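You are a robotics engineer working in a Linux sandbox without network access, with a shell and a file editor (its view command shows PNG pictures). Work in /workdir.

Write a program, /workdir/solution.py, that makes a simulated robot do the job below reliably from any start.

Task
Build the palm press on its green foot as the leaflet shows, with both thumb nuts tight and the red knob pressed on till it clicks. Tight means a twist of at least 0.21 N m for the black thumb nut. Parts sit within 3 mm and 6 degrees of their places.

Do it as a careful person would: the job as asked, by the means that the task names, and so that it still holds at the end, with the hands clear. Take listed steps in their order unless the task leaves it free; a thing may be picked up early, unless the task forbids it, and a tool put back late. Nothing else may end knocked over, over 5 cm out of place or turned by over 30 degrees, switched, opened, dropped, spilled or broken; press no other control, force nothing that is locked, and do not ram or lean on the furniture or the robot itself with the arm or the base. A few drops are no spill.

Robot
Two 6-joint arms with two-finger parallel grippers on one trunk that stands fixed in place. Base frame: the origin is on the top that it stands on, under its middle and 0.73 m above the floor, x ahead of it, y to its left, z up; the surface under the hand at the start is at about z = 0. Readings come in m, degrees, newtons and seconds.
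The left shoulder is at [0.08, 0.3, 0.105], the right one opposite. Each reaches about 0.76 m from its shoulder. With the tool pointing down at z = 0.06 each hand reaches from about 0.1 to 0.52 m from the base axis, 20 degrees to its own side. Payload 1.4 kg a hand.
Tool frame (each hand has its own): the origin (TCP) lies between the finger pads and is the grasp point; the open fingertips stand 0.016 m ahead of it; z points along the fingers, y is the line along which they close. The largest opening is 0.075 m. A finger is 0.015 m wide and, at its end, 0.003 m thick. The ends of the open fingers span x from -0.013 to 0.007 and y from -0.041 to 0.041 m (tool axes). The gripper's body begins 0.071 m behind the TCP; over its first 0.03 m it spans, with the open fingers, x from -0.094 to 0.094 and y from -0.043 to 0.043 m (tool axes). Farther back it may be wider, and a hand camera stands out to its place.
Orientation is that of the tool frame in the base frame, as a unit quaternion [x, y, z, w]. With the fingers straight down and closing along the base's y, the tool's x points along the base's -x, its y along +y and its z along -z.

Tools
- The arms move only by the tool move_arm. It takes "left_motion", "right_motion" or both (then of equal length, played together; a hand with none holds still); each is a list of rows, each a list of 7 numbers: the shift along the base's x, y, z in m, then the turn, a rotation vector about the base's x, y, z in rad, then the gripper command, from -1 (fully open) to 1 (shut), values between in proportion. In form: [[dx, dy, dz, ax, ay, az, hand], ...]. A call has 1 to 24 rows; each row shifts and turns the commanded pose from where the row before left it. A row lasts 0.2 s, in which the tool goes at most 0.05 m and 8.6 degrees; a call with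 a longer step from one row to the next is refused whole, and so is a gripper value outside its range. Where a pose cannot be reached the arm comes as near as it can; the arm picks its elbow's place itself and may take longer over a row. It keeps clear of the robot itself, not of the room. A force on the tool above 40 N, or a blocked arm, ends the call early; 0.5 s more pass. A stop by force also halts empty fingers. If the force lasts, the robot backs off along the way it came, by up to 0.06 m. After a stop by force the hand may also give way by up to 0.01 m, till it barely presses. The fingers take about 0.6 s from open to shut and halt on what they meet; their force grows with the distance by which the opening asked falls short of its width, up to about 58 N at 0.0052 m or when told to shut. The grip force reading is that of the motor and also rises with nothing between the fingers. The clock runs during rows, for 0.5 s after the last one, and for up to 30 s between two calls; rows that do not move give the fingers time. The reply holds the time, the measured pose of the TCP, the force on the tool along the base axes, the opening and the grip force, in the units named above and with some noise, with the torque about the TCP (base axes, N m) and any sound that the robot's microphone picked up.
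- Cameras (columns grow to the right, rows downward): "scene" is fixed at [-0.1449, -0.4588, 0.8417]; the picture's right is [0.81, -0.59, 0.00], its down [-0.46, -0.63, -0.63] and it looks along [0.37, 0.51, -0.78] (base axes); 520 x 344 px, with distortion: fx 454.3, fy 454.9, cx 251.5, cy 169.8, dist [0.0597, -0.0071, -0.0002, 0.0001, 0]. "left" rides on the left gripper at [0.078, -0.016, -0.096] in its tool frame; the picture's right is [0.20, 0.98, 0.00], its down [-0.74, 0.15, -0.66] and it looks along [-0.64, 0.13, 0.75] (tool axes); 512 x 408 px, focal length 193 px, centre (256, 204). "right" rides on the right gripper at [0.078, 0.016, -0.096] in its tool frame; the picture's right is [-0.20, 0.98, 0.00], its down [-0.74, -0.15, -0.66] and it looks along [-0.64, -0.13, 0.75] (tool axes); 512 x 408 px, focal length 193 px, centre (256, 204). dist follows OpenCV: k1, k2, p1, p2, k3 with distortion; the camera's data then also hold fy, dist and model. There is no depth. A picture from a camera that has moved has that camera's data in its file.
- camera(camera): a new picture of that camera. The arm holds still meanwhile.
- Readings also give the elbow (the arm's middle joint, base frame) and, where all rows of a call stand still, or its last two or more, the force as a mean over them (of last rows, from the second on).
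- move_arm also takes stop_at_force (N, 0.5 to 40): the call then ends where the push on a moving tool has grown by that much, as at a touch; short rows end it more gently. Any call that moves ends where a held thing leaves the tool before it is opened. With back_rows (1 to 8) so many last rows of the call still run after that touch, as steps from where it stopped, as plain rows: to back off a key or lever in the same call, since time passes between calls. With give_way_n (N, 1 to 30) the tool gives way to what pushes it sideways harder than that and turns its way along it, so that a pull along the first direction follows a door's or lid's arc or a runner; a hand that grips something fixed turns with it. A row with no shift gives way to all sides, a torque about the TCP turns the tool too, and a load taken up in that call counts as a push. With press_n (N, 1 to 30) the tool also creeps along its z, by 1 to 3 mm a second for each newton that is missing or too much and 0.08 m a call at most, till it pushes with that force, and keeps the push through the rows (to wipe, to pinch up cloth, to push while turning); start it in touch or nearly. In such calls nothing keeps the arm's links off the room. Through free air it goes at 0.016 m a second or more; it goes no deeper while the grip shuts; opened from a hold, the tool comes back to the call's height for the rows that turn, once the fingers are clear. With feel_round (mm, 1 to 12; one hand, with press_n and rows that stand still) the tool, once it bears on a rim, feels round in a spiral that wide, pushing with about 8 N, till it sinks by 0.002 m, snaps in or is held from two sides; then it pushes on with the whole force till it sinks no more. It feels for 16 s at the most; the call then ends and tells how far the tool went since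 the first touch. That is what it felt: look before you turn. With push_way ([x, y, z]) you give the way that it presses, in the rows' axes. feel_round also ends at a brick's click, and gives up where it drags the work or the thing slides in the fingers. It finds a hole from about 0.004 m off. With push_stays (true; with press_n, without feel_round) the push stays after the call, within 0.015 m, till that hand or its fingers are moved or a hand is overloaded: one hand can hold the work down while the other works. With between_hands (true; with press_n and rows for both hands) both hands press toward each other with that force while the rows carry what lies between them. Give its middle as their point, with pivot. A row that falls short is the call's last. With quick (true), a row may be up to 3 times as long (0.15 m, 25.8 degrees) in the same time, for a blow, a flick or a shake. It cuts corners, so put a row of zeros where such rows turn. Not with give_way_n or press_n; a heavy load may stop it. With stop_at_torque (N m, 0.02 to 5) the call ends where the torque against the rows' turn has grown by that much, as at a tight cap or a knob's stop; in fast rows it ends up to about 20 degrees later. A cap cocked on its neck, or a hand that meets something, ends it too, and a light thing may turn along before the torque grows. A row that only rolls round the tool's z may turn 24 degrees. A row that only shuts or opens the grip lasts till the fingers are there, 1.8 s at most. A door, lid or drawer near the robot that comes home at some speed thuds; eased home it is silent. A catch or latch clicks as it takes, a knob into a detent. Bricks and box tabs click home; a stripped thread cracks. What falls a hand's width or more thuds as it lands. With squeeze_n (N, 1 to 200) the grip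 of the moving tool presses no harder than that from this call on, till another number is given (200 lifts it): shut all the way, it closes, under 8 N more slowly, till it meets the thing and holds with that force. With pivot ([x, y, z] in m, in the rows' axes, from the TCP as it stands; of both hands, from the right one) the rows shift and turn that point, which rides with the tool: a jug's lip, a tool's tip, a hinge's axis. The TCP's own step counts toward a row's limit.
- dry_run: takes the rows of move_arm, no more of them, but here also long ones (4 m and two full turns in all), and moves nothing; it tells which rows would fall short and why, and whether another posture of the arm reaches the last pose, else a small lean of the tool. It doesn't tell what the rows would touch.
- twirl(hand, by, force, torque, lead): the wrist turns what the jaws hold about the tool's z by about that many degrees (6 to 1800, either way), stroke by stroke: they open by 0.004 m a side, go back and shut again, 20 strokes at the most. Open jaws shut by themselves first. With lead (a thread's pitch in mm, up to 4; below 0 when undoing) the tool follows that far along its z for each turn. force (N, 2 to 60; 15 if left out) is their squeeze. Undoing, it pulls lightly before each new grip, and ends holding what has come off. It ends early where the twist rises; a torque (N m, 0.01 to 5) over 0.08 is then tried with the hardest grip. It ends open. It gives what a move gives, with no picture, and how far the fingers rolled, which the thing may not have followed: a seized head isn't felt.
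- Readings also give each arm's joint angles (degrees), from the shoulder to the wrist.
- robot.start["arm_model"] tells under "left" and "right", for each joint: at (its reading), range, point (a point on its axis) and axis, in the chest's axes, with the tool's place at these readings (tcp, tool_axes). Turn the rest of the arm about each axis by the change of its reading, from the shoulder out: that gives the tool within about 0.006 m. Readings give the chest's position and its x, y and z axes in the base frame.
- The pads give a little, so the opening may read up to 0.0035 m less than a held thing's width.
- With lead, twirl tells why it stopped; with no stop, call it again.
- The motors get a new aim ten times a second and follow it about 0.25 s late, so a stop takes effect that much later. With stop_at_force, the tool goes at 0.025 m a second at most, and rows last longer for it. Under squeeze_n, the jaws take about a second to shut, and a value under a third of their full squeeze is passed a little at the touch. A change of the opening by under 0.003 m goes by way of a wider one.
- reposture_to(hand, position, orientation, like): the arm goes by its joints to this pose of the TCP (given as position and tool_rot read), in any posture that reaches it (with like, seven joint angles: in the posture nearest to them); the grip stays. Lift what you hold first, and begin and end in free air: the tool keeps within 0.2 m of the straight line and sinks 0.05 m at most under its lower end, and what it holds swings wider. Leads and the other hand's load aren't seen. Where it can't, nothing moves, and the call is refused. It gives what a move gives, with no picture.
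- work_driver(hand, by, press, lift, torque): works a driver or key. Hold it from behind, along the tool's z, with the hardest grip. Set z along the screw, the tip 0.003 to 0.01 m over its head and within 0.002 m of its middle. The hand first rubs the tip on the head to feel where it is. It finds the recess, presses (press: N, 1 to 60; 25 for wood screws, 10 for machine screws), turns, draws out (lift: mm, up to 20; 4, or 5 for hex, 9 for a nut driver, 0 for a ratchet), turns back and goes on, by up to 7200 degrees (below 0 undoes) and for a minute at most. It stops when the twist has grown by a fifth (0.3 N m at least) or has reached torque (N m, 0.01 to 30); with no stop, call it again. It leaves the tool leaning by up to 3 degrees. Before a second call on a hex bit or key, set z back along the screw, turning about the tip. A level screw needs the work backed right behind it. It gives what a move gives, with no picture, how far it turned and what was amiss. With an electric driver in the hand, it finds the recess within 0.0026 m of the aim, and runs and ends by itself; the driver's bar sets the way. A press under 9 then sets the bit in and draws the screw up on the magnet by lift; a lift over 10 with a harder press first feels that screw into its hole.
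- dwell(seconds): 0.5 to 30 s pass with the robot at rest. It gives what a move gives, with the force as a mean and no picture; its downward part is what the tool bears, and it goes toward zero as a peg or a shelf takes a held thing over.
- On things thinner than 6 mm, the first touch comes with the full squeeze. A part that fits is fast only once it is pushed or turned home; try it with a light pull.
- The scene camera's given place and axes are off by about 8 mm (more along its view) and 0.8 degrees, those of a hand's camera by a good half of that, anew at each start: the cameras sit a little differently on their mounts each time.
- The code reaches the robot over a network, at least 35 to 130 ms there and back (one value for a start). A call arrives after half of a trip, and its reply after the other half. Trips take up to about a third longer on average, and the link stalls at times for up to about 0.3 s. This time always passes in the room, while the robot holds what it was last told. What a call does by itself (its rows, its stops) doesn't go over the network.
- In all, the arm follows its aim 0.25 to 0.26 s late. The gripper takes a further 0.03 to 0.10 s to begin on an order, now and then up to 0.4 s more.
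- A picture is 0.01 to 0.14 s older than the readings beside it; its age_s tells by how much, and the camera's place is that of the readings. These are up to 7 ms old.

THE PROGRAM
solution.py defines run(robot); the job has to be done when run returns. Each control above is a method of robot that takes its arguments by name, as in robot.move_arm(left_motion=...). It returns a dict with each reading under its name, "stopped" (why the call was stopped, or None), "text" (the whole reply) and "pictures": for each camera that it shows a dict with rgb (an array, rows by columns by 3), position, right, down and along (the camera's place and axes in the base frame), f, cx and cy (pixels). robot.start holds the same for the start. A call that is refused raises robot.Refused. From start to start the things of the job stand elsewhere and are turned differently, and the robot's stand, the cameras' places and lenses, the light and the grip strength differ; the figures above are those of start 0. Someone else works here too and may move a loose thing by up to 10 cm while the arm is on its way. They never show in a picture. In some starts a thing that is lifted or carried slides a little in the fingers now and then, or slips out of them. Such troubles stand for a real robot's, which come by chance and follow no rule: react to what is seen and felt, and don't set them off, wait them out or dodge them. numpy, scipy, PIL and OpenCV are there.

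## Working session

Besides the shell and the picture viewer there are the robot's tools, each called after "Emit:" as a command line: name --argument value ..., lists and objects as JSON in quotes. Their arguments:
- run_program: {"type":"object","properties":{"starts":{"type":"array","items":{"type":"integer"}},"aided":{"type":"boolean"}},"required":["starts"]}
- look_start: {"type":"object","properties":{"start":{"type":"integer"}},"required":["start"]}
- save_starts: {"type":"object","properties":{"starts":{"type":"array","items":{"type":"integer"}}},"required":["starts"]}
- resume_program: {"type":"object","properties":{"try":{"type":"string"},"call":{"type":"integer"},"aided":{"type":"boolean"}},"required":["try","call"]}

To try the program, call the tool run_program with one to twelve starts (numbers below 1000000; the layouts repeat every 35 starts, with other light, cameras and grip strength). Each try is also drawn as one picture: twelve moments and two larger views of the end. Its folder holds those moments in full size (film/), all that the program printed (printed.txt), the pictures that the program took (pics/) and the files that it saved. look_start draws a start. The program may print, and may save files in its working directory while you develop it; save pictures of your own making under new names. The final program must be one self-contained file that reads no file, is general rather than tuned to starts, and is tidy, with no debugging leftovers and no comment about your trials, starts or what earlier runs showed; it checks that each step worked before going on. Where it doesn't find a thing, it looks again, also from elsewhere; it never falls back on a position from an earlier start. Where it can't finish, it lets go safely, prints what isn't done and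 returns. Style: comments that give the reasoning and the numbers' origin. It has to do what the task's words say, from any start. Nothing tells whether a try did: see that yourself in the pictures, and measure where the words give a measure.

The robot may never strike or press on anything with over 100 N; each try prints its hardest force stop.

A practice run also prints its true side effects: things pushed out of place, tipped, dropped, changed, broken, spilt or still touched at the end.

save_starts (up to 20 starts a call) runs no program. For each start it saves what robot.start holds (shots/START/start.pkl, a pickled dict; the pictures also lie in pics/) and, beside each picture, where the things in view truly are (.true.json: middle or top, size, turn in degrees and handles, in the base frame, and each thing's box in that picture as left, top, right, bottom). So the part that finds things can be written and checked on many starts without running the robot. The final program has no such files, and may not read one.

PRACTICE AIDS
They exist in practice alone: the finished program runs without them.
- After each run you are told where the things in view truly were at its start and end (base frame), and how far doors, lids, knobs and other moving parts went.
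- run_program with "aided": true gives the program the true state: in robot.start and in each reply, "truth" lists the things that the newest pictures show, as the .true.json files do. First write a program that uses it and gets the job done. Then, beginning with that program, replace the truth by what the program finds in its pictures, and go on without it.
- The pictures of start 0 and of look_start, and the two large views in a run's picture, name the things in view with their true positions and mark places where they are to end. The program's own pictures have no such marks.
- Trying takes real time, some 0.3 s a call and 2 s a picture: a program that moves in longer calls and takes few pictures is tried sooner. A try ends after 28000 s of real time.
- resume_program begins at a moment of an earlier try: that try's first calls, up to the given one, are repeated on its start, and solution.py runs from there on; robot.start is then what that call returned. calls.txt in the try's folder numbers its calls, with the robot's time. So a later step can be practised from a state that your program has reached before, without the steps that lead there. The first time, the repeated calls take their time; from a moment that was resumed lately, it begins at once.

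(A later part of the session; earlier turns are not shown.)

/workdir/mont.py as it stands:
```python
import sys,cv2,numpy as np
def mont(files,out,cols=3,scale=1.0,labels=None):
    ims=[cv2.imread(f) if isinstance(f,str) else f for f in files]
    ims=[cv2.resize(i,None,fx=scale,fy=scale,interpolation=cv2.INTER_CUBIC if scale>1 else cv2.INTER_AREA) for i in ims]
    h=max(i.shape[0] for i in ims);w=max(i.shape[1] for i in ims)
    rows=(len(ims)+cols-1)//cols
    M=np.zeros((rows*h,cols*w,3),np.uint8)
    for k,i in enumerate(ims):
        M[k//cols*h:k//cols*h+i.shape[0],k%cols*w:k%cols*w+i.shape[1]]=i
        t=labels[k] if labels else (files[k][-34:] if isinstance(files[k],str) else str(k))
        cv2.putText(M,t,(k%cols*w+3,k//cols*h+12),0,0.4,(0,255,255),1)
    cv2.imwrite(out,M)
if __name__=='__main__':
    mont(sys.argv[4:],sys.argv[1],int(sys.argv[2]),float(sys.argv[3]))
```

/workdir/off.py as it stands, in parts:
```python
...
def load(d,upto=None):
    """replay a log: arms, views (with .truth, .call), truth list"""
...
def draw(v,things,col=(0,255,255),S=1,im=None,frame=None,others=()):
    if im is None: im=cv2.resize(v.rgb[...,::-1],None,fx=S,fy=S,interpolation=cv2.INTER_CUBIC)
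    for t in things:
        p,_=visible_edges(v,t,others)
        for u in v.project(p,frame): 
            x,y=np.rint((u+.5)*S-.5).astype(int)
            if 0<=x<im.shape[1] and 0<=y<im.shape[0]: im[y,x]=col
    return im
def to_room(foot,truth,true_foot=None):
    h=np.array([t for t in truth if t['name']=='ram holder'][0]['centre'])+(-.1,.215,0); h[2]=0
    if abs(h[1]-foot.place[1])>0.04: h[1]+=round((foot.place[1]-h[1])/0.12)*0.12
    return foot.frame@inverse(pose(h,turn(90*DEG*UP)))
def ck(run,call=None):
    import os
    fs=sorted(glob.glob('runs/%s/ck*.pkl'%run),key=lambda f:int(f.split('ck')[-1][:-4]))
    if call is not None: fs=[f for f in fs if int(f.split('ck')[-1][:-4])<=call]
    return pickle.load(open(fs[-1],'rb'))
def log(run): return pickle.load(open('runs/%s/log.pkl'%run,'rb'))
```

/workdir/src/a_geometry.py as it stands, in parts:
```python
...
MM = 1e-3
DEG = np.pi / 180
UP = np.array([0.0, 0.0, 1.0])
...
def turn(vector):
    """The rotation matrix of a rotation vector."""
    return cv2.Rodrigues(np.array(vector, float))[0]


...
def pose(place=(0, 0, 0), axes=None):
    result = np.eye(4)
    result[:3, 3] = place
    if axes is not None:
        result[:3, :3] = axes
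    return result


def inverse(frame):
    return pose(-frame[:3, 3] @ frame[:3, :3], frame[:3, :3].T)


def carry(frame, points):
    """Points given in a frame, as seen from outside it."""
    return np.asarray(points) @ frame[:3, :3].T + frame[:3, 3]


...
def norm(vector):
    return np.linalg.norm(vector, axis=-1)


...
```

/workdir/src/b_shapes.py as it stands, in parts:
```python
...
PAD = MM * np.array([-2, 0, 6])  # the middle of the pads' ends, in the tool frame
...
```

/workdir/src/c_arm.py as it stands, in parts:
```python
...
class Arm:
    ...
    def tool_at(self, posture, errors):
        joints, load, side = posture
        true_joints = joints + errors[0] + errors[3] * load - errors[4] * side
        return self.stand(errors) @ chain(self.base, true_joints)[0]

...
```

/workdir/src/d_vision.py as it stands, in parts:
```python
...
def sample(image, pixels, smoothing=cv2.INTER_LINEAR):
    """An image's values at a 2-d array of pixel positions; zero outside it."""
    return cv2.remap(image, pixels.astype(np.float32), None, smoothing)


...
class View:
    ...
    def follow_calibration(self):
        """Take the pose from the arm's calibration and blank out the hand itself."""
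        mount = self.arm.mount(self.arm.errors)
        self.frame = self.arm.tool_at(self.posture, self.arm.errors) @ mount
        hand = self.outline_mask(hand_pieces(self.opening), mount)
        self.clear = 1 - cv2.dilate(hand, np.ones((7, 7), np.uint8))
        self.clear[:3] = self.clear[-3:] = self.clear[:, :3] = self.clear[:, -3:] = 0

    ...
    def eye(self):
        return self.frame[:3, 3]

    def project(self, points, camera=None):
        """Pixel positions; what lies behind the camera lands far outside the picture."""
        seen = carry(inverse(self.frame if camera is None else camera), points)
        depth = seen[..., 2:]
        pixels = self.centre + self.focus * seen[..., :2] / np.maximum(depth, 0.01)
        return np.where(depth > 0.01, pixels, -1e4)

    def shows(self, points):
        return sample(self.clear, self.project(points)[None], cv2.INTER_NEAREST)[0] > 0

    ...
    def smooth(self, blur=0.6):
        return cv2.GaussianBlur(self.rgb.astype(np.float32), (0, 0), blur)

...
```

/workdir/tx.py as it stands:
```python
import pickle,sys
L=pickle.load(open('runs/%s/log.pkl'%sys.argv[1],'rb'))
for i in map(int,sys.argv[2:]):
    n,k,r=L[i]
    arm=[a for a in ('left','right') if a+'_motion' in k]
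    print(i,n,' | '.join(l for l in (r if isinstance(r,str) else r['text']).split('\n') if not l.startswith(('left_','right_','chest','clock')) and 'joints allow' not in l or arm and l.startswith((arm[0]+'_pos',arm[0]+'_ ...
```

View /workdir/tmp/m.png

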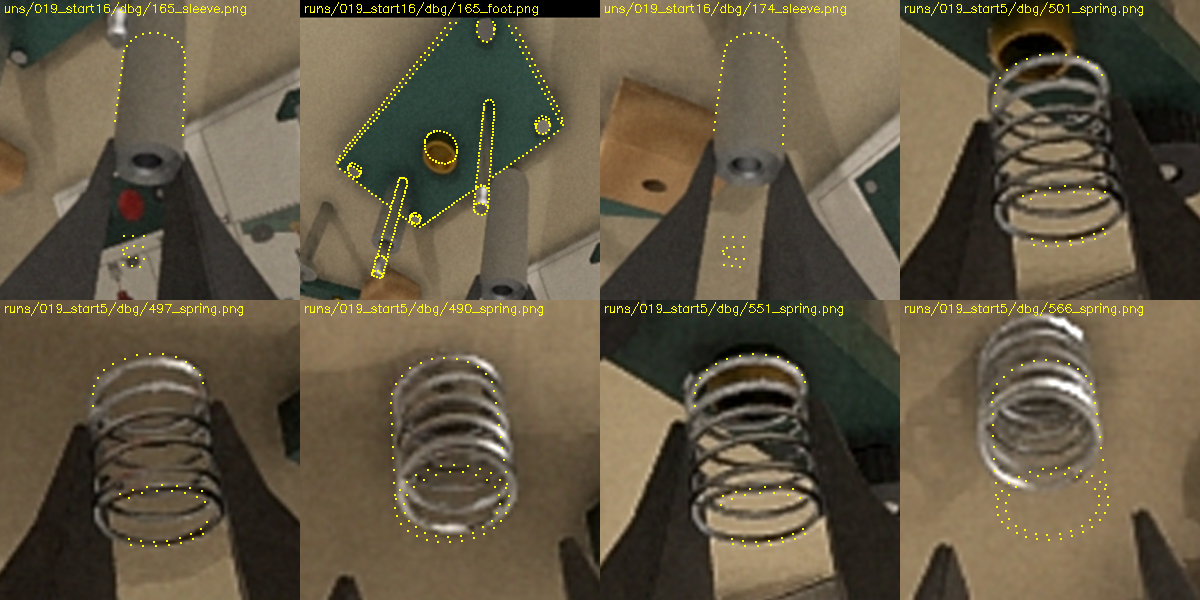

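```bash
cd /workdir; python3 - <<'E'
import pickle
L=pickle.load(open('runs/019_start16/log.pkl','rb'))
for i in (159,160,163):
    r=L[i][2]; print(i,r['clock'],r['left_position'],r['left_gripper_width'],r['left_finger_force'],r['left_wrist_force'],r.get('heard'))
E
for s in 23 27; do echo == $s; grep -v nudge runs/019_start$s/notes.txt | grep -v "CK \|REPLY move_arm {'stopped" | grep -B3 TROUBLE | cut -c1-150 | head -62; done
```

```text
159 236.0 [0.3248, 0.2699, 0.0529] 0.0207 49.7 [0.4, 1.1, 4.3] None
160 237.3 [0.3237, 0.2668, 0.0808] 0.0199 47.1 [0.3, 1.0, -1.9] None
163 240.8 [0.2389, 0.0754, 0.1913] 0.0193 50.1 [3.0, 1.0, 1.3] None
== 23
[213 321s] homed 0 [-0.131 -0.275  0.503]
[214 322s] gripped bridge 35.400 54.400
[216 324s] held bridge [ 0.5  0.2 -8.   0.  -0.3 -0.1] [0.07 0.07 0.11 0.07 0.1  0.09 0.07] [([0.163, -0.445, 0.012], 0)]
[216 324s] TROUBLE the bridge is not seen in the fingers
--
[252 385s] gripped bridge 35.700 54.100
[254 387s] held bridge [-0.1 -0.3  0.2 -0.1 -0.3 -0.2] [0.46 0.48 0.24 0.44 0.33 0.3  0.21] [([0.166, -0.447, 0.041], 1)]
[256 387s] travel right [ 0.202 -0.102  0.033] safety 1.000 29 0.219 False
[257 390s] TROUBLE right arm: stopped in row 8 (right hand): the held thing left the tool; the commanded pose is now the measured one
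--
[388 647s] turned 5.333 [0.06, 0.06] 28.800 13.000 [-0.371 -1.031  2.109]
[395 667s] turned 6.000 [0.06, 0.01] 28.800 12.000 [-0.468 -1.186  2.837]
[402 686s] turned 6.667 [0.11, 0.1] 29.000 14.100 [-2.324 -3.029  4.042]
[409 704s] TROUBLE right arm: stopped in row 6 (right hand): the held thing left the tool; the commanded pose is now the measured one
[412 708s] stroke right 33 0.000
[414 709s] travel right [ 0.216 -0.347  0.15 ] safety 1.000 23 0.165 False
[420 726s] TROUBLE right arm: stopped in row 11 (right hand): the held thing left the tool; the commanded pose is now the measured one
--
[513 927s] turned 4.667 [0.06, 0.03] 29.200 14.800 [ 0.147 -0.534  2.67 ]
[520 947s] turned 5.333 [0.07, 0.09] 29.200 13.600 [0.069 0.433 2.928]
[527 966s] turned 6.000 [0.08, 0.09] 29.400 9.500 [0.144 1.116 2.551]
[533 983s] TROUBLE right arm: stopped in row 17 (right hand): the held thing left the tool; the commanded pose is now the measured one
--
[552 1013s] grasp spring 0.933 right [ 0.  0. 19.] 10.000 True
[554 1014s] travel right [ 0.163 -0.166  0.066] safety 1.000 26 0.165 False
[557 1021s] measure spring [-1.7 -0.4 -0.   0.  -0.   0. ] 0.043 []
[557 1021s] TROUBLE the spring is no longer where it was
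--
[626 1143s] travel right [ 0.169 -0.13   0.14 ] safety 1.000 30 0.165 False
[631 1153s] travel right [ 0.15  -0.398  0.19 ] safety 1.000 41 0.165 False
[634 1163s] travel right [ 0.053 -0.44   0.14 ] safety 0.300 0 0.265 True
[634 1163s] TROUBLE the right arm has no clear way
--
[704 1289s] travel right [ 0.169 -0.13   0.14 ] safety 1.000 30 0.165 False
[709 1299s] travel right [ 0.15  -0.398  0.19 ] safety 1.000 41 0.165 False
[712 1309s] travel right [ 0.053 -0.44   0.14 ] safety 0.300 0 0.265 True
[712 1309s] TROUBLE the right arm has no clear way
--
[750 1381s] grasp spring 0.142 right [ 0.  0. 29.] 10.000 True
[752 1388s] travel right [ 0.286 -0.484  0.066] safety 1.000 27 0.165 False
[755 1396s] measure spring [ 5.2 -2.2  0.  -0.   0.   0. ] 0.076 []
[755 1396s] TROUBLE the spring is no longer where it was
--
[796 1454s] held spring [ 0.1 -0.  -0.1  0.  -0.1 -0. ] [0.48 0.31 0.45 0.25 0.39 0.45 0.43] [([0.223, -0.29, 0.125], 2)]
[798 1457s] REPLY move_arm {'heard': 'thud'}
[800 1458s] measure spring [ 0.9  0.   0.2 -0.  -0.  -0. ] 0.095 []
[800 1458s] TROUBLE the spring has not stayed where it was put
--
[869 1577s] travel right [ 0.169 -0.13   0.14 ] safety 1.000 30 0.165 False
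[874 1587s] travel right [ 0.15  -0.398  0.19 ] safety 1.000 41 0.165 False
[877 1597s] travel right [ 0.053 -0.44   0.14 ] safety 0.300 0 0.265 True
[877 1597s] TROUBLE the right arm has no clear way
--
[946 1718s] travel right [ 0.169 -0.13   0.14 ] safety 1.000 30 0.165 False
[951 1727s] travel right [ 0.15  -0.398  0.19 ] safety 1.000 41 0.165 False
[954 1738s] travel right [ 0.053 -0.44   0.14 ] safety 0.300 0 0.265 True
[954 1738s] TROUBLE the right arm has no clear way
--
[1023 1858s] travel right [ 0.169 -0.13   0.14 ] safety 1.000 30 0.165 False
[1028 1868s] travel right [ 0.15  -0.398  0.19 ] safety 1.000 41 0.165 False
[1031 1878s] travel right [ 0.053 -0.44   0.14 ] safety 0.300 0 0.265 True
[1031 1878s] TROUBLE the right arm has no clear way
== 27
[293 480s] turned 5.000 [0.01, 0.03] 29.200 12.900 [1.044 0.26  1.053]
[300 498s] turned 5.625 [0.05, 0.04] 29.200 12.400 [ 0.102 -0.609  1.49 ]
[307 517s] turned 6.250 [0.03, 0.13] 29.000 13.000 [-1.808 -1.496  1.383]
[314 535s] TROUBLE left arm: stopped in row 6 (left hand): the held thing left the tool; the commanded pose is now the measured one
[317 538s] stroke left 31 0.000
[319 540s] travel left [0.278 0.114 0.15 ] safety 1.000 22 0.165 False
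[324 554s] TROUBLE left arm: stopped in row 4 (left hand): the held thing left the tool; the commanded pose is now the measured one
--
[541 922s] press 21 [-2.331  1.681 -7.206] [0.1, 1.1, 21.8] 
[542 923s] press 24 [-2.961  2.048 -8.454] [-1.4, 1.6, 27.1] 
[543 924s] press 27 [-3.185  2.712 -8.872] [-1.6, 1.2, 29.5] 
[544 925s] TROUBLE left arm: stopped in row 2 (left hand): the force on the tool passed its limit at 40 N (the readings are from after the stop); the 
--
[548 932s] REPLY move_arm {'heard': 'pop'}
[549 932s] held knob [ 1.7  0.   1.7 -0.  -0.5  0. ] [0.21 0.15 0.18 0.14 0.17 0.19 0.18] [([0.121, 0.079, 0.03], 10)]
[555 939s] measure knob [-0.9 -1.3 -0.2  1.4  0.  -7.9] 0.127 [([0.117, 0.084, 0.016], 0)]
[555 939s] TROUBLE the knob has not stayed where it was put
```

```bash
cd /workdir && n() { grep -v nudge runs/$1/notes.txt | grep -v "CK \|REPLY move_arm {'stopped" | awk -F'[][ ]' -v a=$2 -v b=$3 '$2>=a && $2<=b' | cut -c1-${4:-150}; }; declare -f n > n.sh; n 019_start27 525 549; n 019_start27 580 601; echo == 20;  n 019_start20 135 190
```

```text
[526 905s] held knob [-1.7 -0.1  0.6  0.   0.3 -0. ] [0.51 0.47 0.2  0.09 0.33 0.37 0.31] [([0.427, 0.123, 0.044], 0)]
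[527 905s] travel left [0.275 0.167 0.198] safety 1.000 11 0.208 False
[530 910s] held knob [-0.7 -0.2  0.5  0.   0.1  0. ] [0.45 0.18 0.22 0.17 0.15 0.28 0.29] [([0.283, 0.158, 0.181], 0)]
[530 910s] measure ram [ 0.2 -0.  -0.1 -0.  -0.  -0. ] 0.283 [([0.28, 0.16, 0.106], 0)]
[533 913s] homed 2 [-0.036 -0.108  0.006]
[533 913s] hover [-0.901  0.677 14.994] [ 0.216 -0.214 -0.038]
[534 915s] tap knob 0 [0.625 1.192 7.468] 11.000 [-2.0, 1.2, 2.5]
[535 916s] press 3 [0.355 1.127 8.334] [0.8, -0.1, 5.6] 
[536 917s] press 6 [0.214 0.97  5.979] [0.9, 0.7, 7.5] 
[537 918s] press 9 [0.041 1.579 3.977] [-0.1, -1.0, 9.6] 
[538 919s] press 12 [-0.332  0.8   -0.376] [0.0, 0.1, 14.0] 
[539 920s] press 15 [-0.525  1.395 -1.861] [0.6, -0.3, 15.6] 
[540 921s] press 18 [-0.817  0.964 -5.246] [-0.6, 0.9, 17.8] 
[541 922s] press 21 [-2.331  1.681 -7.206] [0.1, 1.1, 21.8] 
[542 923s] press 24 [-2.961  2.048 -8.454] [-1.4, 1.6, 27.1] 
[543 924s] press 27 [-3.185  2.712 -8.872] [-1.6, 1.2, 29.5] 
[544 925s] TROUBLE left arm: stopped in row 2 (left hand): the force on the tool passed its limit at 40 N (the readings are from after the stop); the 
[547 927s] travel left [0.12  0.085 0.039] safety 1.000 17 0.207 False
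[548 932s] REPLY move_arm {'heard': 'pop'}
[549 932s] held knob [ 1.7  0.   1.7 -0.  -0.5  0. ] [0.21 0.15 0.18 0.14 0.17 0.19 0.18] [([0.121, 0.079, 0.03], 10)]
[582 984s] homed 1 [-0.6   -0.085  0.192]
[583 986s] gripped knob 40.600 50.200
[585 987s] held knob [-1.6 -0.1  1.5  0.  -0.1 -0. ] [0.52 0.12 0.2  0.08 0.12 0.42 0.42] [([0.117, 0.086, 0.045], 0)]
[586 987s] travel left [0.276 0.168 0.197] safety 1.000 17 0.206 False
[589 993s] held knob [-0.8 -0.2  0.7 -0.1  0.2  0. ] [0.55 0.13 0.22 0.2  0.11 0.38 0.29] [([0.28, 0.159, 0.181], 0)]
[589 993s] measure ram [-0.2  0.6 -0.2  0.   0.  -0. ] 0.364 [([0.28, 0.161, 0.106], 0)]
[591 995s] homed 1 [ 0.206  0.222 -0.012]
[591 995s] hover [-1.154  0.327 15.012] [ 0.144  0.193 -0.036]
[592 997s] tap knob 0 [-0.792 -0.119  4.438] 11.000 [-0.4, 0.5, -1.1]
[593 998s] press 3 [-2.308  1.248  0.482] [1.1, -0.2, 2.2] 
[594 999s] REPLY move_arm {'heard': 'snap'}
[594 999s] press 6 [-1.935  0.933 -2.676] [1.2, -0.6, 5.0] snap
[595 1000s] home knob 0 [-1.605  1.164  0.195] [-1.9, 1.2, -0.8]
[599 1004s] measure knob [-0.9  0.1 -0.6  0.   0.   0. ] 0.562 [([0.28, 0.16, 0.162], 0)]
[600 1004s] travel left [0.311 0.35  0.362] safety 1.000 14 0.213 False
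[601 1007s] END real 1427.466 cpu 38.304
== 20
[137 226s] measure die [-0.4  1.   0.1 -0.  -0.  -0. ] 0.618 [([0.411, 0.13, 0.01], 0)]
[142 231s] homed 2 [ 0.212 -0.043  1.649]
[143 233s] gripped die 25.200 52.900
[145 234s] held die [-0.8  0.   0.6  0.   0.8 -0. ] [0.71 0.62 0.29 0.36 0.72 0.63 0.54] [([0.413, 0.13, 0.039], 0)]
[146 234s] travel left [0.283 0.06  0.06 ] safety 1.000 46 0.174 False
[151 250s] held die [-0.4 -0.   1.   0.   1.  -0. ] [0.57 0.47 0.33 0.31 0.28 0.48 0.45] [([0.279, 0.059, 0.032], 2)]
[151 250s] measure foot [-0.2  0.5  0.4  0.   0.1 -0.1] 0.421 []
[157 258s] homed 5 [ 0.369 -0.015  0.859]
[157 258s] hover [ 0.057 -1.014 11.141] [ 0.202  0.077 -0.025]
[158 259s] tap die 0 [ 1.779 -0.66  10.076] 8.000 [-3.0, 2.2, 5.6]
[164 267s] homed 5 [ 0.275 -0.143  1.183]
[164 267s] hover [-0.192 -1.275 10.817] [ 0.352  0.004 -0.148]
[165 268s] tap die 1 [ 1.829 -0.657 10.116] 8.000 [-3.3, 2.8, 5.6]
[170 275s] homed 4 [0.003 0.006 0.981]
[170 275s] hover [ 0.509 -0.383 11.019] [ 0.286 -0.019 -0.046]
[171 276s] tap die 2 [0.16  1.    2.513] 8.000 [0.1, 2.0, -0.2]
[172 277s] home die 0 [1.269 0.907 2.144] [0.8, -1.4, 1.4]
[173 277s] held die [-0.4 -0.   1.2  0.   0.4 -0. ] [0.48 0.43 0.28 0.29 0.29 0.45 0.44] [([0.28, 0.06, 0.02], 1)]
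[174 279s] home die 4 [-0.028  0.384  2.259] [-1.2, 1.9, 6.2]
[175 279s] held die [-0.2 -0.   0.6  0.   0.1 -0. ] [0.51 0.45 0.24 0.28 0.31 0.55 0.45] [([0.28, 0.06, 0.02], 1)]
[176 280s] home die 8 [0.519 1.272 2.537] [-1.9, 0.1, 11.6]
[177 280s] held die [-0.  -0.   0.2 -0.  -0.   0. ] [0.51 0.46 0.21 0.27 0.26 0.56 0.45] [([0.28, 0.06, 0.02], 1)]
[177 280s] TROUBLE the die sticks above its seat
[180 283s] travel left [0.274 0.236 0.039] safety 1.000 33 0.171 False
[183 292s] held die [ 0.7 -0.2 -1.6 -0.  -1.   0. ] [0.58 0.59 0.14 0.29 0.3  0.54 0.5 ] [([0.276, 0.235, 0.018], 18)]
[189 298s] measure die [ 0.2 -0.7 -0.  -0.8  0.  -3. ] 0.198 [([0.273, 0.23, 0.01], 0)]
[189 298s] TROUBLE the die has not stayed where it was put
```

```bash
cd /workdir; . n.sh; echo == 22; grep -v nudge runs/019_start22/notes.txt | grep -v "CK \|REPLY move_arm {'stopped" | grep -E -B2 "TROUBLE|grasp nut" | cut -c1-140 | head -32; echo == 25;  grep -v nudge runs/019_start25/notes.txt | grep -v "CK \|REPLY move_arm {'stopped" | grep -B5 TROUBLE | cut -c1-150 | head -36; echo == 20; n 019_start20 190 200
```

```text
== 22
[101 154s] travel left [0.333 0.283 0.14 ] safety 1.000 26 0.163 False
[104 162s] found sleeve [0.449 0.19  0.   ] 0.239
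[104 162s] grasp nut 0.748 left [ 0.  0. 15.] 0.000 [ 0.105  0.1   -0.   ]
--
[260 389s] home bridge 0 [-0.72  -0.498  0.039] [2.2, -1.1, 1.1]
[264 393s] measure bridge [ 0.8 -1.   0.1  0.   0.  -0.2] 0.415 [([0.279, 0.11, 0.105], 0)]
[264 393s] grasp nut 0.974 left [ 0.  0. 15.] 20.000 True
--
[373 635s] turned 6.146 [0.12, 0.22, 0.21, 0.24, 0.45] 28.500 53.300 [-3.998 -3.133 -5.036]
[378 640s] measure nut [ 0.3 -0.1 -0.  -0.  -0.  -0. ] 0.290 [([0.28, 0.06, 0.116], 0)]
[378 640s] grasp nut 0.945 left [ 0.  0. 15.] 10.000 True
[380 641s] travel left [0.101 0.102 0.05 ] safety 1.000 17 0.165 False
[382 645s] measure nut [-0.9  0.   0.   0.  -0.  -0. ] 0.030 []
[382 645s] TROUBLE the nut is no longer where it was
--
[458 790s] travel left [0.167 0.167 0.14 ] safety 1.000 26 0.165 False
[461 797s] travel left [0.085 0.149 0.14 ] safety 0.300 0 0.265 True
[461 797s] TROUBLE the left arm has no clear way
--
[537 943s] travel left [0.167 0.167 0.14 ] safety 1.000 26 0.165 False
[540 951s] travel left [0.085 0.149 0.14 ] safety 0.300 0 0.265 True
[540 951s] TROUBLE the left arm has no clear way
--
[617 1098s] travel left [0.167 0.167 0.14 ] safety 1.000 26 0.165 False
[620 1106s] travel left [0.085 0.149 0.14 ] safety 0.300 0 0.265 True
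[620 1106s] TROUBLE the left arm has no clear way
--
[696 1252s] travel left [0.167 0.167 0.14 ] safety 1.000 26 0.165 False
[699 1259s] travel left [0.085 0.149 0.14 ] safety 0.300 0 0.265 True
[699 1259s] TROUBLE the left arm has no clear way
--
[775 1405s] travel left [0.167 0.167 0.14 ] safety 1.000 26 0.165 False
== 25
[135 194s] held sleeve [-1.2  0.  -0.1  0.   0.5  0. ] [0.35 0.32 0.33 0.21 0.32 0.21 0.24] [([0.291, 0.335, 0.04], 1)]
[136 194s] travel left [0.27  0.113 0.193] safety 1.000 13 0.202 False
[139 199s] held sleeve [ 0.   0.  -0.1  0.  -0.4 -0. ] [0.48 0.47 0.42 0.39 0.31 0.38 0.3 ] [([0.288, 0.12, 0.142], 3)]
[139 199s] measure foot [-1.2  0.6  0.3  0.   0.1 -0.1] 0.322 []
[143 204s] not homed [-9.229 -9.882  0.544] [[-0.219 -0.073 -0.112 -0.178 -0.095  0.084] [-0.086  0.231 -0.005 -0.007 -0.896  0.122]]
[143 204s] TROUBLE the left hand does not get where it is sent
[146 207s] travel left [ 0.164 -0.103  0.067] safety 1.000 16 0.202 False
[148 211s] held sleeve [-0.4 -0.  -0.  -0.   0.4  0. ] [0.25 0.26 0.29 0.21 0.22 0.21 0.21] [([0.166, -0.097, 0.038], 1)]
[154 220s] measure sleeve [ 0.9 -0.9  0.  -0.   0.  -0. ] 0.110 [([0.166, -0.096, 0.038], 0)]
[154 220s] TROUBLE the sleeve has not stayed where it was put
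--
[199 289s] measure sleeve [-0.3  0.4 -0.2  0.  -0.  -0. ] 0.538 [([0.28, 0.111, 0.056], 0)]
[199 289s] grasp sleeve 0.422 right [ 0.  0. 66.] 40.000 True
[200 289s] travel left [0.309 0.345 0.359] safety 1.000 16 0.163 False
[203 296s] travel right [0.12  0.215 0.111] safety 1.000 24 0.163 False
[206 302s] measure sleeve [-0.9 -0.7  0.1 -0.  -0.  -0.2] 0.599 [([0.127, 0.219, 0.038], 0)]
[209 305s] TROUBLE right arm: out of reach
--
[225 323s] held sleeve [-0.   0.1 -0.1  0.   0.3  0. ] [0.58 0.43 0.3  0.43 0.53 0.31 0.52] [([0.127, 0.218, 0.067], 0)]
[226 323s] travel right [0.269 0.206 0.206] safety 0.961 15 0.215 False
[229 329s] held sleeve [ 0.7 -0.  -0.4 -0.  -0.3  0. ] [0.65 0.47 0.36 0.49 0.45 0.49 0.51] [([0.279, 0.214, 0.165], 0)]
[229 329s] measure foot [-0.3 -0.7  0.   0.   0.  -0.1] 0.652 []
[239 341s] not homed [0.143 1.04  9.26 ] [[-0.179 -0.447 -0.051 -0.47   0.187  0.058] [ 0.133 -0.595  0.3   -0.246 -0.045  0.042]]
[239 341s] TROUBLE the right hand does not get where it is sent
--
[404 650s] turned 6.292 [0.39, 0.56] 28.600 54.600 [-0.711 -1.198  1.228]
[409 654s] measure nut [ 0.  -0.2  0.1  0.   0.  -0. ] 0.327 [([0.28, 0.11, 0.116], 0)]
[409 654s] grasp nut 0.445 left [-0.  0. 18.] -40.000 True
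[411 657s] travel left [0.139 0.358 0.051] safety 1.000 16 0.165 False
[414 663s] measure nut [ 0.4 -0.9 -0.   0.  -0.  -0. ] 0.027 []
[414 663s] TROUBLE the nut is no longer where it was
--
[571 956s] travel left [0.387 0.402 0.14 ] safety 1.000 14 0.165 False
[574 960s] travel left [0.309 0.345 0.359] safety 1.000 14 0.165 False
[577 966s] travel right [ 0.265 -0.126  0.19 ] safety 1.000 12 0.165 False
[580 970s] travel right [ 0.242 -0.24   0.14 ] safety 1.000 12 0.165 False
== 20
[193 302s] travel left [0.286 0.235 0.14 ] safety 1.000 18 0.163 False
[195 307s] travel left [0.158 0.192 0.14 ] safety 0.300 0 0.263 True
[195 307s] TROUBLE the left arm has no clear way
[199 311s] travel left [0.286 0.235 0.14 ] safety 1.000 4 0.163 False
```

```bash
cd /workdir && export OMP_NUM_THREADS=1 OPENBLAS_NUM_THREADS=1
cat > t14.py <<'E'
from off import *
ims=[]
for d in sorted(glob.glob('runs/019*')+glob.glob('runs/014*')):
    for f in sorted(glob.glob(d+'/dbg/*spring.png'))[1:2]:
        c=int(f.split('/')[-1].split('_')[0]); L=pickle.load(open(d+'/log.pkl','rb')); n,k,r=L[c]
        if n!='camera': continue
        im=r['pictures'][k['camera']]['rgb'][110:220,215:300,::-1]
        ims.append(cv2.resize(im,None,fx=4,fy=4,interpolation=cv2.INTER_LANCZOS4))
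print(len(ims)); mont(ims[:8],'tmp/m.png',4,1)
E
python3 t14.py; python3 tx.py 019_start9 178 181 182| cut -c1-500; grep "^\[544" runs/019_start27/notes.txt | head -1 | cut -c1-100
```

```text
10
178 dry_run left hand would fall short: row 2 (row 2: the arm would meet the robot's body; short by 0.01 m and 0.0 degrees; no clear posture reaches the last pose from here; it does with the tool turned by [0.0, 15.0, 0.0] degrees about the base axes)
181 move_arm left_position: [0.0669, 0.1174, 0.1027] | left_wrist_force: [-0.8, 0.3, 0.3] | left_joint angles: [87.5, -11.7, 0.0, 119.8, 69.8, 89.2, -1.6]
182 dry_run left hand would fall short: row 13 (row 13: the arm would meet the robot's body; short by 0.013 m and 0.0 degrees; no clear posture reaches the last pose from here)
[544 925s] REPLY move_arm {'stopped': 'stopped in row 2 (left hand): the force on the tool passed it
```

View /workdir/tmp/m.png

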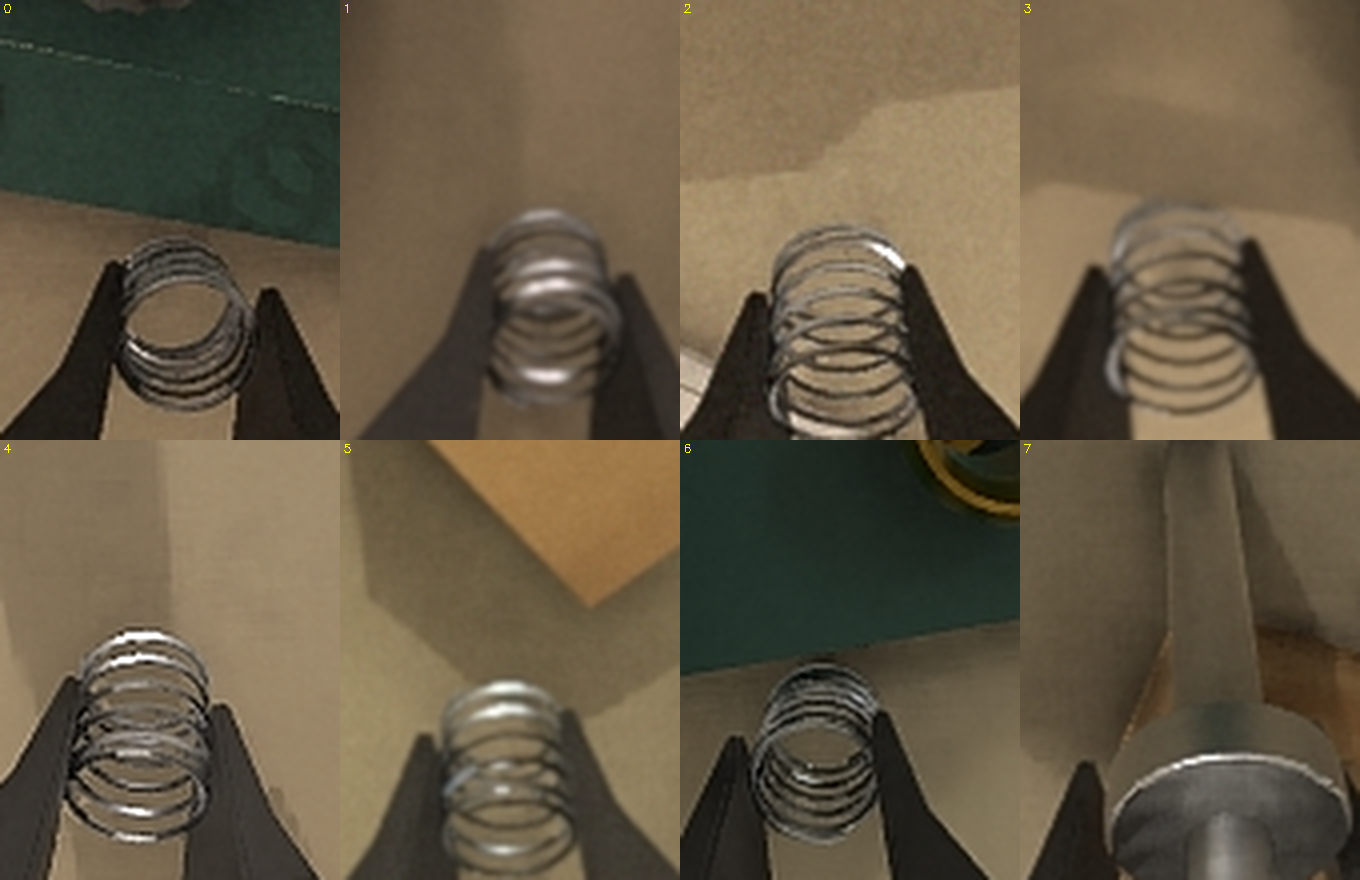

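```bash
cd /workdir && export OMP_NUM_THREADS=1 OPENBLAS_NUM_THREADS=1 && cat >> off.py <<'E'
def replay(run,upto=None):
    """views of a run with its own calibration; job of the last checkpoint; truth->room"""
    job,_=ck(run,upto); arms,views,truth=load('runs/'+run,upto)
    for a,b in zip(arms,job.arms): a.errors,a.bench_colour=b.errors,b.bench_colour
    for v in views: v.follow_calibration()
    return job,views,to_room(job.bench.foot,truth)
def zoom(v,point,half=40,S=4,things=()):
    u=np.rint(v.project(point)).astype(int); im=draw(v,things,S=S)
    im=cv2.copyMakeBorder(im,*[half*S]*4,cv2.BORDER_CONSTANT)
    return np.ascontiguousarray(im[max(u[1],0)*S:(max(u[1],0)+2*half)*S,max(u[0],0)*S:(max(u[0],0)+2*half)*S])
E
cat > t14.py <<'E'
from off import *
job,views,T=replay('019_start23')
p=carry(T,[.097,-.276,.011])
vs=sorted([v for v in views if 800<v.call<880 and v.shows(np.array([p]))[0]],key=lambda v:norm(v.eye-p))[:4]
ims=[zoom(v,p,32,5) for v in vs]
for run in ('019_start21','019_start12','019_start10','019_start5'):
    job,views,T=replay(run); c=[int(f.split('/')[-1].split('_')[0]) for f in sorted(glob.glob('runs/'+run+'/dbg/*spring.png'))]
    v=[v for v in views if v.call==c[1]][0]; ims.append(zoom(v,carry(v.arm.tool_at(v.posture,v.arm.errors),PAD),40,4))
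mont(ims,'tmp/m.png',4,1)
E
python3 t14.py; grep "^\[544" runs/019_start27/notes.txt | head -1 | cut -c100-400
```

```text
ts limit at 40 N (the readings are from after the stop); the commanded pose is now the measured one', 'heard': 'snap'}
```

View /workdir/tmp/m.png

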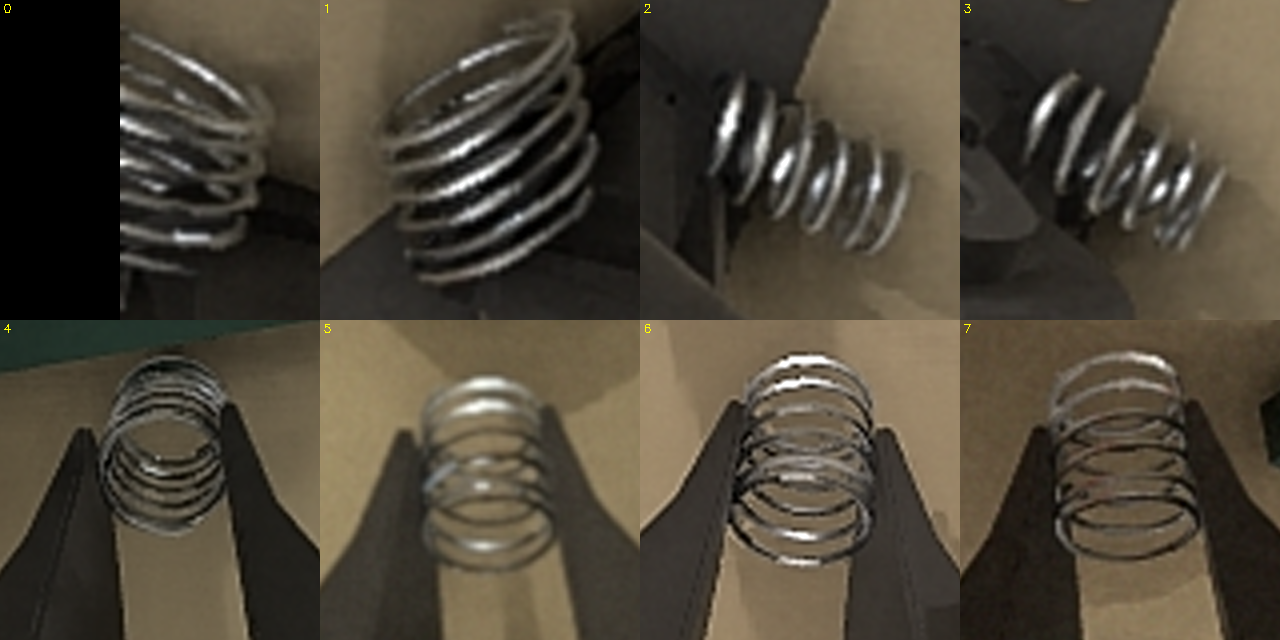

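```bash
cd /workdir && export OMP_NUM_THREADS=1 OPENBLAS_NUM_THREADS=1 && cat > t15.py <<'E'
# dataset of all close views with truth: tmp/D_<run>.pkl = (bench, arms, [(view, kind, dbg)], T)
from off import *
for d in sys.argv[1:]:
    run=d.split('/')[-1]
    try: job,views,T=replay(run)
    except Exception as e: print(run,e); continue
    V={v.call:v for v in views}; out=[]
    for f in sorted(glob.glob(d+'/dbg/*.png')):
        c,kind=f.split('/')[-1][:-4].split('_'); c=int(c)
        if c in V: out.append((V[c],kind))
    pickle.dump((job.bench,sorted(out,key=lambda o:o[0].call),T),open('tmp/D_%s.pkl'%run,'wb'))
E
python3 t15.py runs/019_* runs/014_*; cat > t14.py <<'E'
from off import *
A,Z=np.meshgrid(DEG*np.arange(0,720,3),MM*np.arange(-4,36,.2)); S=0;W=0;n=0
for f in glob.glob('tmp/D_*'):
    b,out,T=pickle.load(open(f,'rb'))
    for v,kind in out:
        t=[t for t in v.truth if t['name']=='return spring']
        if kind!='spring' or not t or t[0].get('tilt',0)>3: continue
        t=t[0]; n+=1
        if n==1: print(t)
        F=T@pose(t['centre']-7.5*MM*UP,turn(t['turn']*DEG*UP) if 'turn' in t else turn(t['yaw']*DEG*UP))
        P=carry(F,np.dstack([10.6*MM*np.cos(A),10.6*MM*np.sin(A),Z])); 
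        g=v.smooth(.7)-v.smooth(2.5); g=norm(g).astype(np.float32)
        e=v.eye-P; w=np.maximum((np.dstack([np.cos(A),np.sin(A),0*A])@F[:3,:3].T*e).sum(-1)/norm(e),0)**2*sample(v.clear,v.project(P))
        s=sample(g,v.project(P)); S=S+w*s/(s.mean()+1e-6); W=W+w
M=S/W; M=(M-M.min())/np.ptp(M); im=cv2.resize((M*255).astype(np.uint8)[::-1],None,fx=4,fy=3)
for z in range(0,36,5): im[int((36-z)/.2*3),:20]=255
cv2.imwrite('tmp/m.png',im); print(n)
E
python3 t14.py
```

```text
{'name': 'return spring', 'centre': [0.425, -0.313, 0.008], 'size': [0.024, 0.023, 0.015], 'yaw': 178.0, 'tilt': 0, 'foot_top_z': [0.0, 0.015]}
49
```

View /workdir/tmp/m.png

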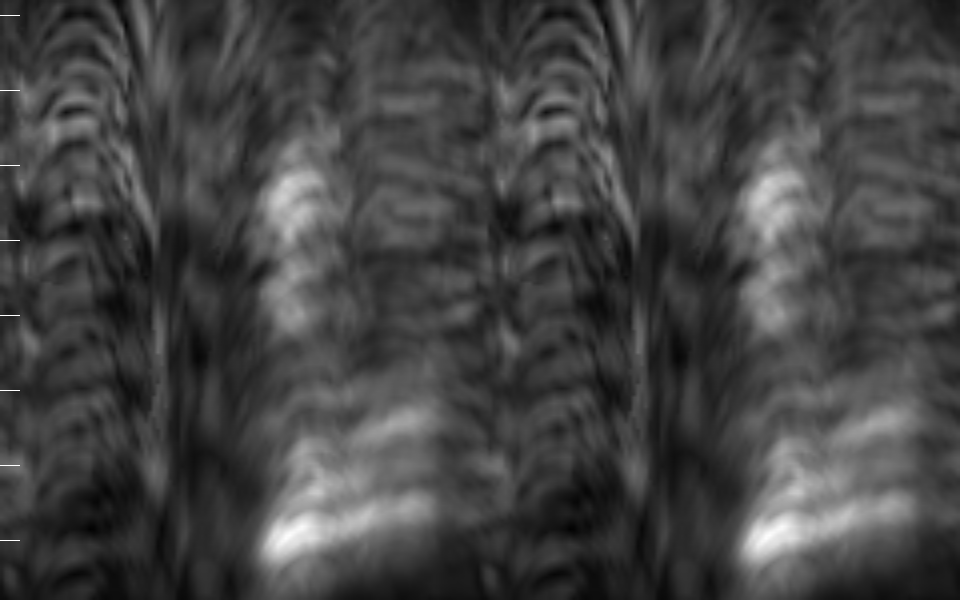

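```bash
cd /workdir && export OMP_NUM_THREADS=1 OPENBLAS_NUM_THREADS=1 && cat > t14.py <<'E'
from off import *
from scipy.optimize import minimize
D=[]
for f in sorted(glob.glob('tmp/D_*')):
    b,out,T=pickle.load(open(f,'rb')); k=0
    for v,kind in out:
        t=[t for t in v.truth if t['name']=='return spring']
        if kind!='spring' or not t or t[0].get('tilt',0)>1 or t[0]['centre'][2]>.06 or k>1: continue
        t=t[0]; k+=1
        F=T@pose(t['centre']-7.5*MM*UP,turn(t['yaw']*DEG*UP))
        im=v.smooth(.5); bg=cv2.medianBlur(v.rgb,31).astype(np.float32)
        l=np.log((im+4)/(bg+4)); g=np.minimum(abs(l[...,1]),.5)+3*np.clip(l[...,2]-l[...,0],0,.3)
        D.append((v,F,(g*v.clear).astype(np.float32)))
print(len(D))
def helix(p):
    R,N,z0,z1,ph,flat,hand=p; s=np.linspace(0,1,160); a=hand*s*N*2*np.pi+ph
    z=z0+(z1-z0)*np.clip((s*N-flat)/(N-2*flat),0,1)
    return MM*np.c_[R*np.cos(a),R*np.sin(a),z]
def score(p,step=1.,show=False):
    sh=np.mgrid[-4:4.1:step,-4:4.1:step].reshape(2,-1).T; H=helix(p); t=0; ims=[]
    for v,F,g in D:
        u=v.project(carry(F,H)); s=sample(g,u[None]+sh[:,None]).mean(1); t+=s.max()
        if show:
            c=u.mean(0); S=5; im=cv2.warpAffine(v.rgb[...,::-1],np.array([[S,0,160-S*c[0]],[0,S,160-S*c[1]]]),(320,320),flags=cv2.INTER_CUBIC)
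            for x,y in np.rint((u+sh[s.argmax()]-c)*S+160).astype(int): im[y:y+2,x:x+2]=(0,255,255)
            ims.append(im)
    if show: mont(ims[:12],'tmp/m.png',4,1)
    return t/len(D)
res=[]
for hand in (1,-1):
    for N,flat in ((4.5,0),(5,0),(5.5,0),(6,0),(5,.5),(5.5,.5),(6,.5),(6,.75),(6.5,.75),(6,1),(7,1),(5.5,.75)):
        res.append(max((score(p),p) for p in [(10.7,N,.8,29.5,ph,flat,hand) for ph in DEG*np.arange(0,360,30)]))
res.sort(reverse=True)
for r in res[:6]: print(round(r[0],4),np.round(r[1],2))
best=None
for r in res[:3]:
    p0=np.array(r[1]); sc=np.array([.3,.15,.6,.6,.3,.15,0])
    o=minimize(lambda x:-score(p0+np.r_[x,0]*sc,.5),np.zeros(6),method='Nelder-Mead',options=dict(initial_simplex=np.r_[np.zeros((1,6)),np.eye(6)],maxfev=250))
    p=p0+np.r_[o.x,0]*sc; print(-o.fun,p)
    if best is None or o.fun<best[0]: best=o.fun,p
score(best[1],.5,True)
E
time python3 t14.py
```

```text
20
0.422 [10.7   5.    0.8  29.5   3.67  0.    1.  ]
0.4202 [10.7   4.5   0.8  29.5   3.14  0.    1.  ]
0.4148 [10.7   6.    0.8  29.5   5.76  0.5   1.  ]
0.4136 [10.7   5.    0.8  29.5   1.57  0.   -1.  ]
0.4134 [10.7   6.5   0.8  29.5   4.19  0.75  1.  ]
0.4129 [10.7   7.    0.8  29.5   3.67  1.    1.  ]
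0.4308161735534668 [10.906  4.752  1.856 28.959  3.726  0.057  1.   ]
0.43831491470336914 [11.003  4.091  2.341 28.097  3.778 -0.153  1.   ]
0.4278565049171448 [10.951  5.808  1.354 27.738  6.301  0.653  1.   ]
real	0m6.031s
user	0m5.834s
sys	0m0.185s
```

View /workdir/tmp/m.png

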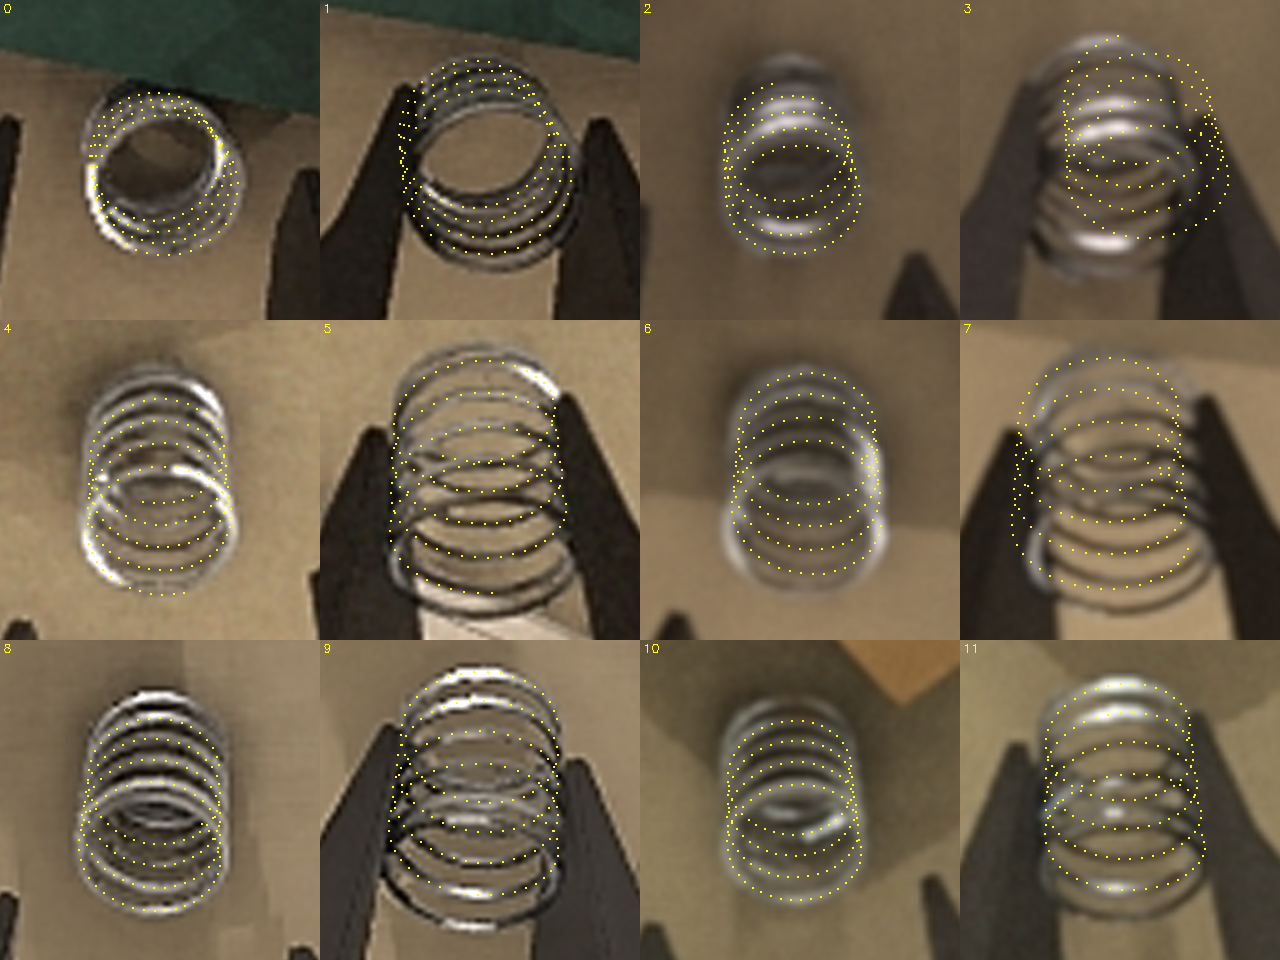

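```bash
cd /workdir && export OMP_NUM_THREADS=1 OPENBLAS_NUM_THREADS=1 && cat > t14.py <<'E'
from off import *
from scipy.optimize import minimize
D=[]
for f in sorted(glob.glob('tmp/D_*')):
    b,out,T=pickle.load(open(f,'rb')); k=0
    for v,kind in out:
        t=[t for t in v.truth if t['name']=='return spring']
        if kind!='spring' or not t or t[0].get('tilt',0)>2 or not .02<t[0]['centre'][2]<.06: continue
        t=t[0]; k+=1
        F=T@pose(t['centre']-7.5*MM*UP,turn(t['yaw']*DEG*UP))
        tool=v.arm.tool_at(v.posture,v.arm.errors); F[:3,3]-=tool[:3,1]*carry(inverse(tool),F[:3,3]+.015*UP)[1]
        im=v.smooth(.5); c=np.rint(v.project(F[:3,3]+.015*UP)).astype(int)
        sl=np.s_[c[1]-40:c[1]+40,c[0]-28:c[0]+28]; cl=v.clear[sl]>0; im=im[sl]; bg=np.median(im[cl],axis=0)
        l=np.log((im+4)/(bg+4)); g=np.minimum(abs(l[...,1]),.3)+3*np.clip(l[...,2]-l[...,0],0,.15)
        if np.median(g[:6])>.3: continue
        D.append((v,F,g.astype(np.float32),cl,c-(28,40)))
print(len(D))
def helix(p):
    R,N,z0,z1,ph,flat=p; s=np.linspace(0,1,200); a=s*N*2*np.pi+ph
    z=z0+(z1-z0)*np.clip((s*N-flat)/(N-2*flat),0,1)
    return MM*np.c_[R*np.cos(a),R*np.sin(a),z]
def score(p,show=False):
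    H=helix(p); t=0; ims=[]
    for v,F,g,cl,o in D:
        u=v.project(carry(F,H))-o
        m=np.zeros((184,120),np.uint8); cv2.polylines(m,[np.rint(((u+(2,6))*2+.5)*16).astype(np.int32)],False,255,3,cv2.LINE_AA,4)
        m=cv2.GaussianBlur(m.astype(np.float32),(0,0),1.2)
        r=cv2.matchTemplate(m,cv2.resize(g,None,fx=2,fy=2),cv2.TM_CCOEFF_NORMED,mask=cv2.resize(cl.astype(np.uint8),None,fx=2,fy=2)); _,s,_,loc=cv2.minMaxLoc(r); t+=s
        if show:
            S=6; im=cv2.resize(v.rgb[o[1]:o[1]+80,o[0]:o[0]+56,::-1],None,fx=S,fy=S,interpolation=cv2.INTER_CUBIC); sh=(np.array([4,12])-loc)/2; print(round(s,2),sh)
            for x,y in np.rint((u+sh+.5)*S).astype(int): im[y-1:y+1,x-1:x+1]=(0,255,255)
            ims.append(im)
    if show: mont(ims[:8],'tmp/m.png',4,1)
    return t/len(D)
res=[]
for N,flat in ((4.5,0),(5,0),(5.5,0),(5.5,.25),(5.5,.5),(6,.5),(6,.75),(6.5,.75),(7,1)):
    res.append(max((score(p),p) for p in [(10.9,N,.8,29.5,ph,flat) for ph in DEG*np.arange(0,360,30)]))
res.sort(reverse=True)
for r in res[:6]: print(round(r[0],4),np.round(r[1],2))
best=None
for r in res[:3]:
    p0=np.array(r[1]); sc=np.array([.3,.15,.6,.6,.3,.15])
    o=minimize(lambda x:-score(p0+x*sc),np.zeros(6),method='Nelder-Mead',options=dict(initial_simplex=np.r_[np.zeros((1,6)),np.eye(6)],maxfev=250))
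    p=p0+o.x*sc; print(-o.fun,p)
    if best is None or o.fun<best[0]: best=o.fun,p
score(best[1],True)
E
time python3 t14.py
```

```text
8
0.6931 [10.9  6.   0.8 29.5  0.   0.5]
0.6808 [10.9   6.5   0.8  29.5   4.71  0.75]
0.6791 [10.9   7.    0.8  29.5   3.14  1.  ]
0.6723 [10.9   6.    0.8  29.5   0.    0.75]
0.6649 [10.9   5.5   0.8  29.5   1.57  0.25]
0.6579 [10.9   5.5   0.8  29.5   2.09  0.5 ]
0.7079927884042263 [11.198  6.049  0.747 28.908 -0.039  0.607]
0.702173724770546 [11.145  6.362  1.298 28.293  4.959  0.852]
0.701010636985302 [11.152  6.927  1.888 28.634  3.238  1.147]
0.85 [0. 0.]
0.56 [0.5 1.5]
0.5 [0.5 2. ]
0.9 [0. 0.]
0.62 [0.5 0. ]
0.91 [0.  2.5]
0.57 [1.  2.5]
0.76 [1.  0.5]
real	0m21.674s
user	0m21.332s
sys	0m0.248s
```

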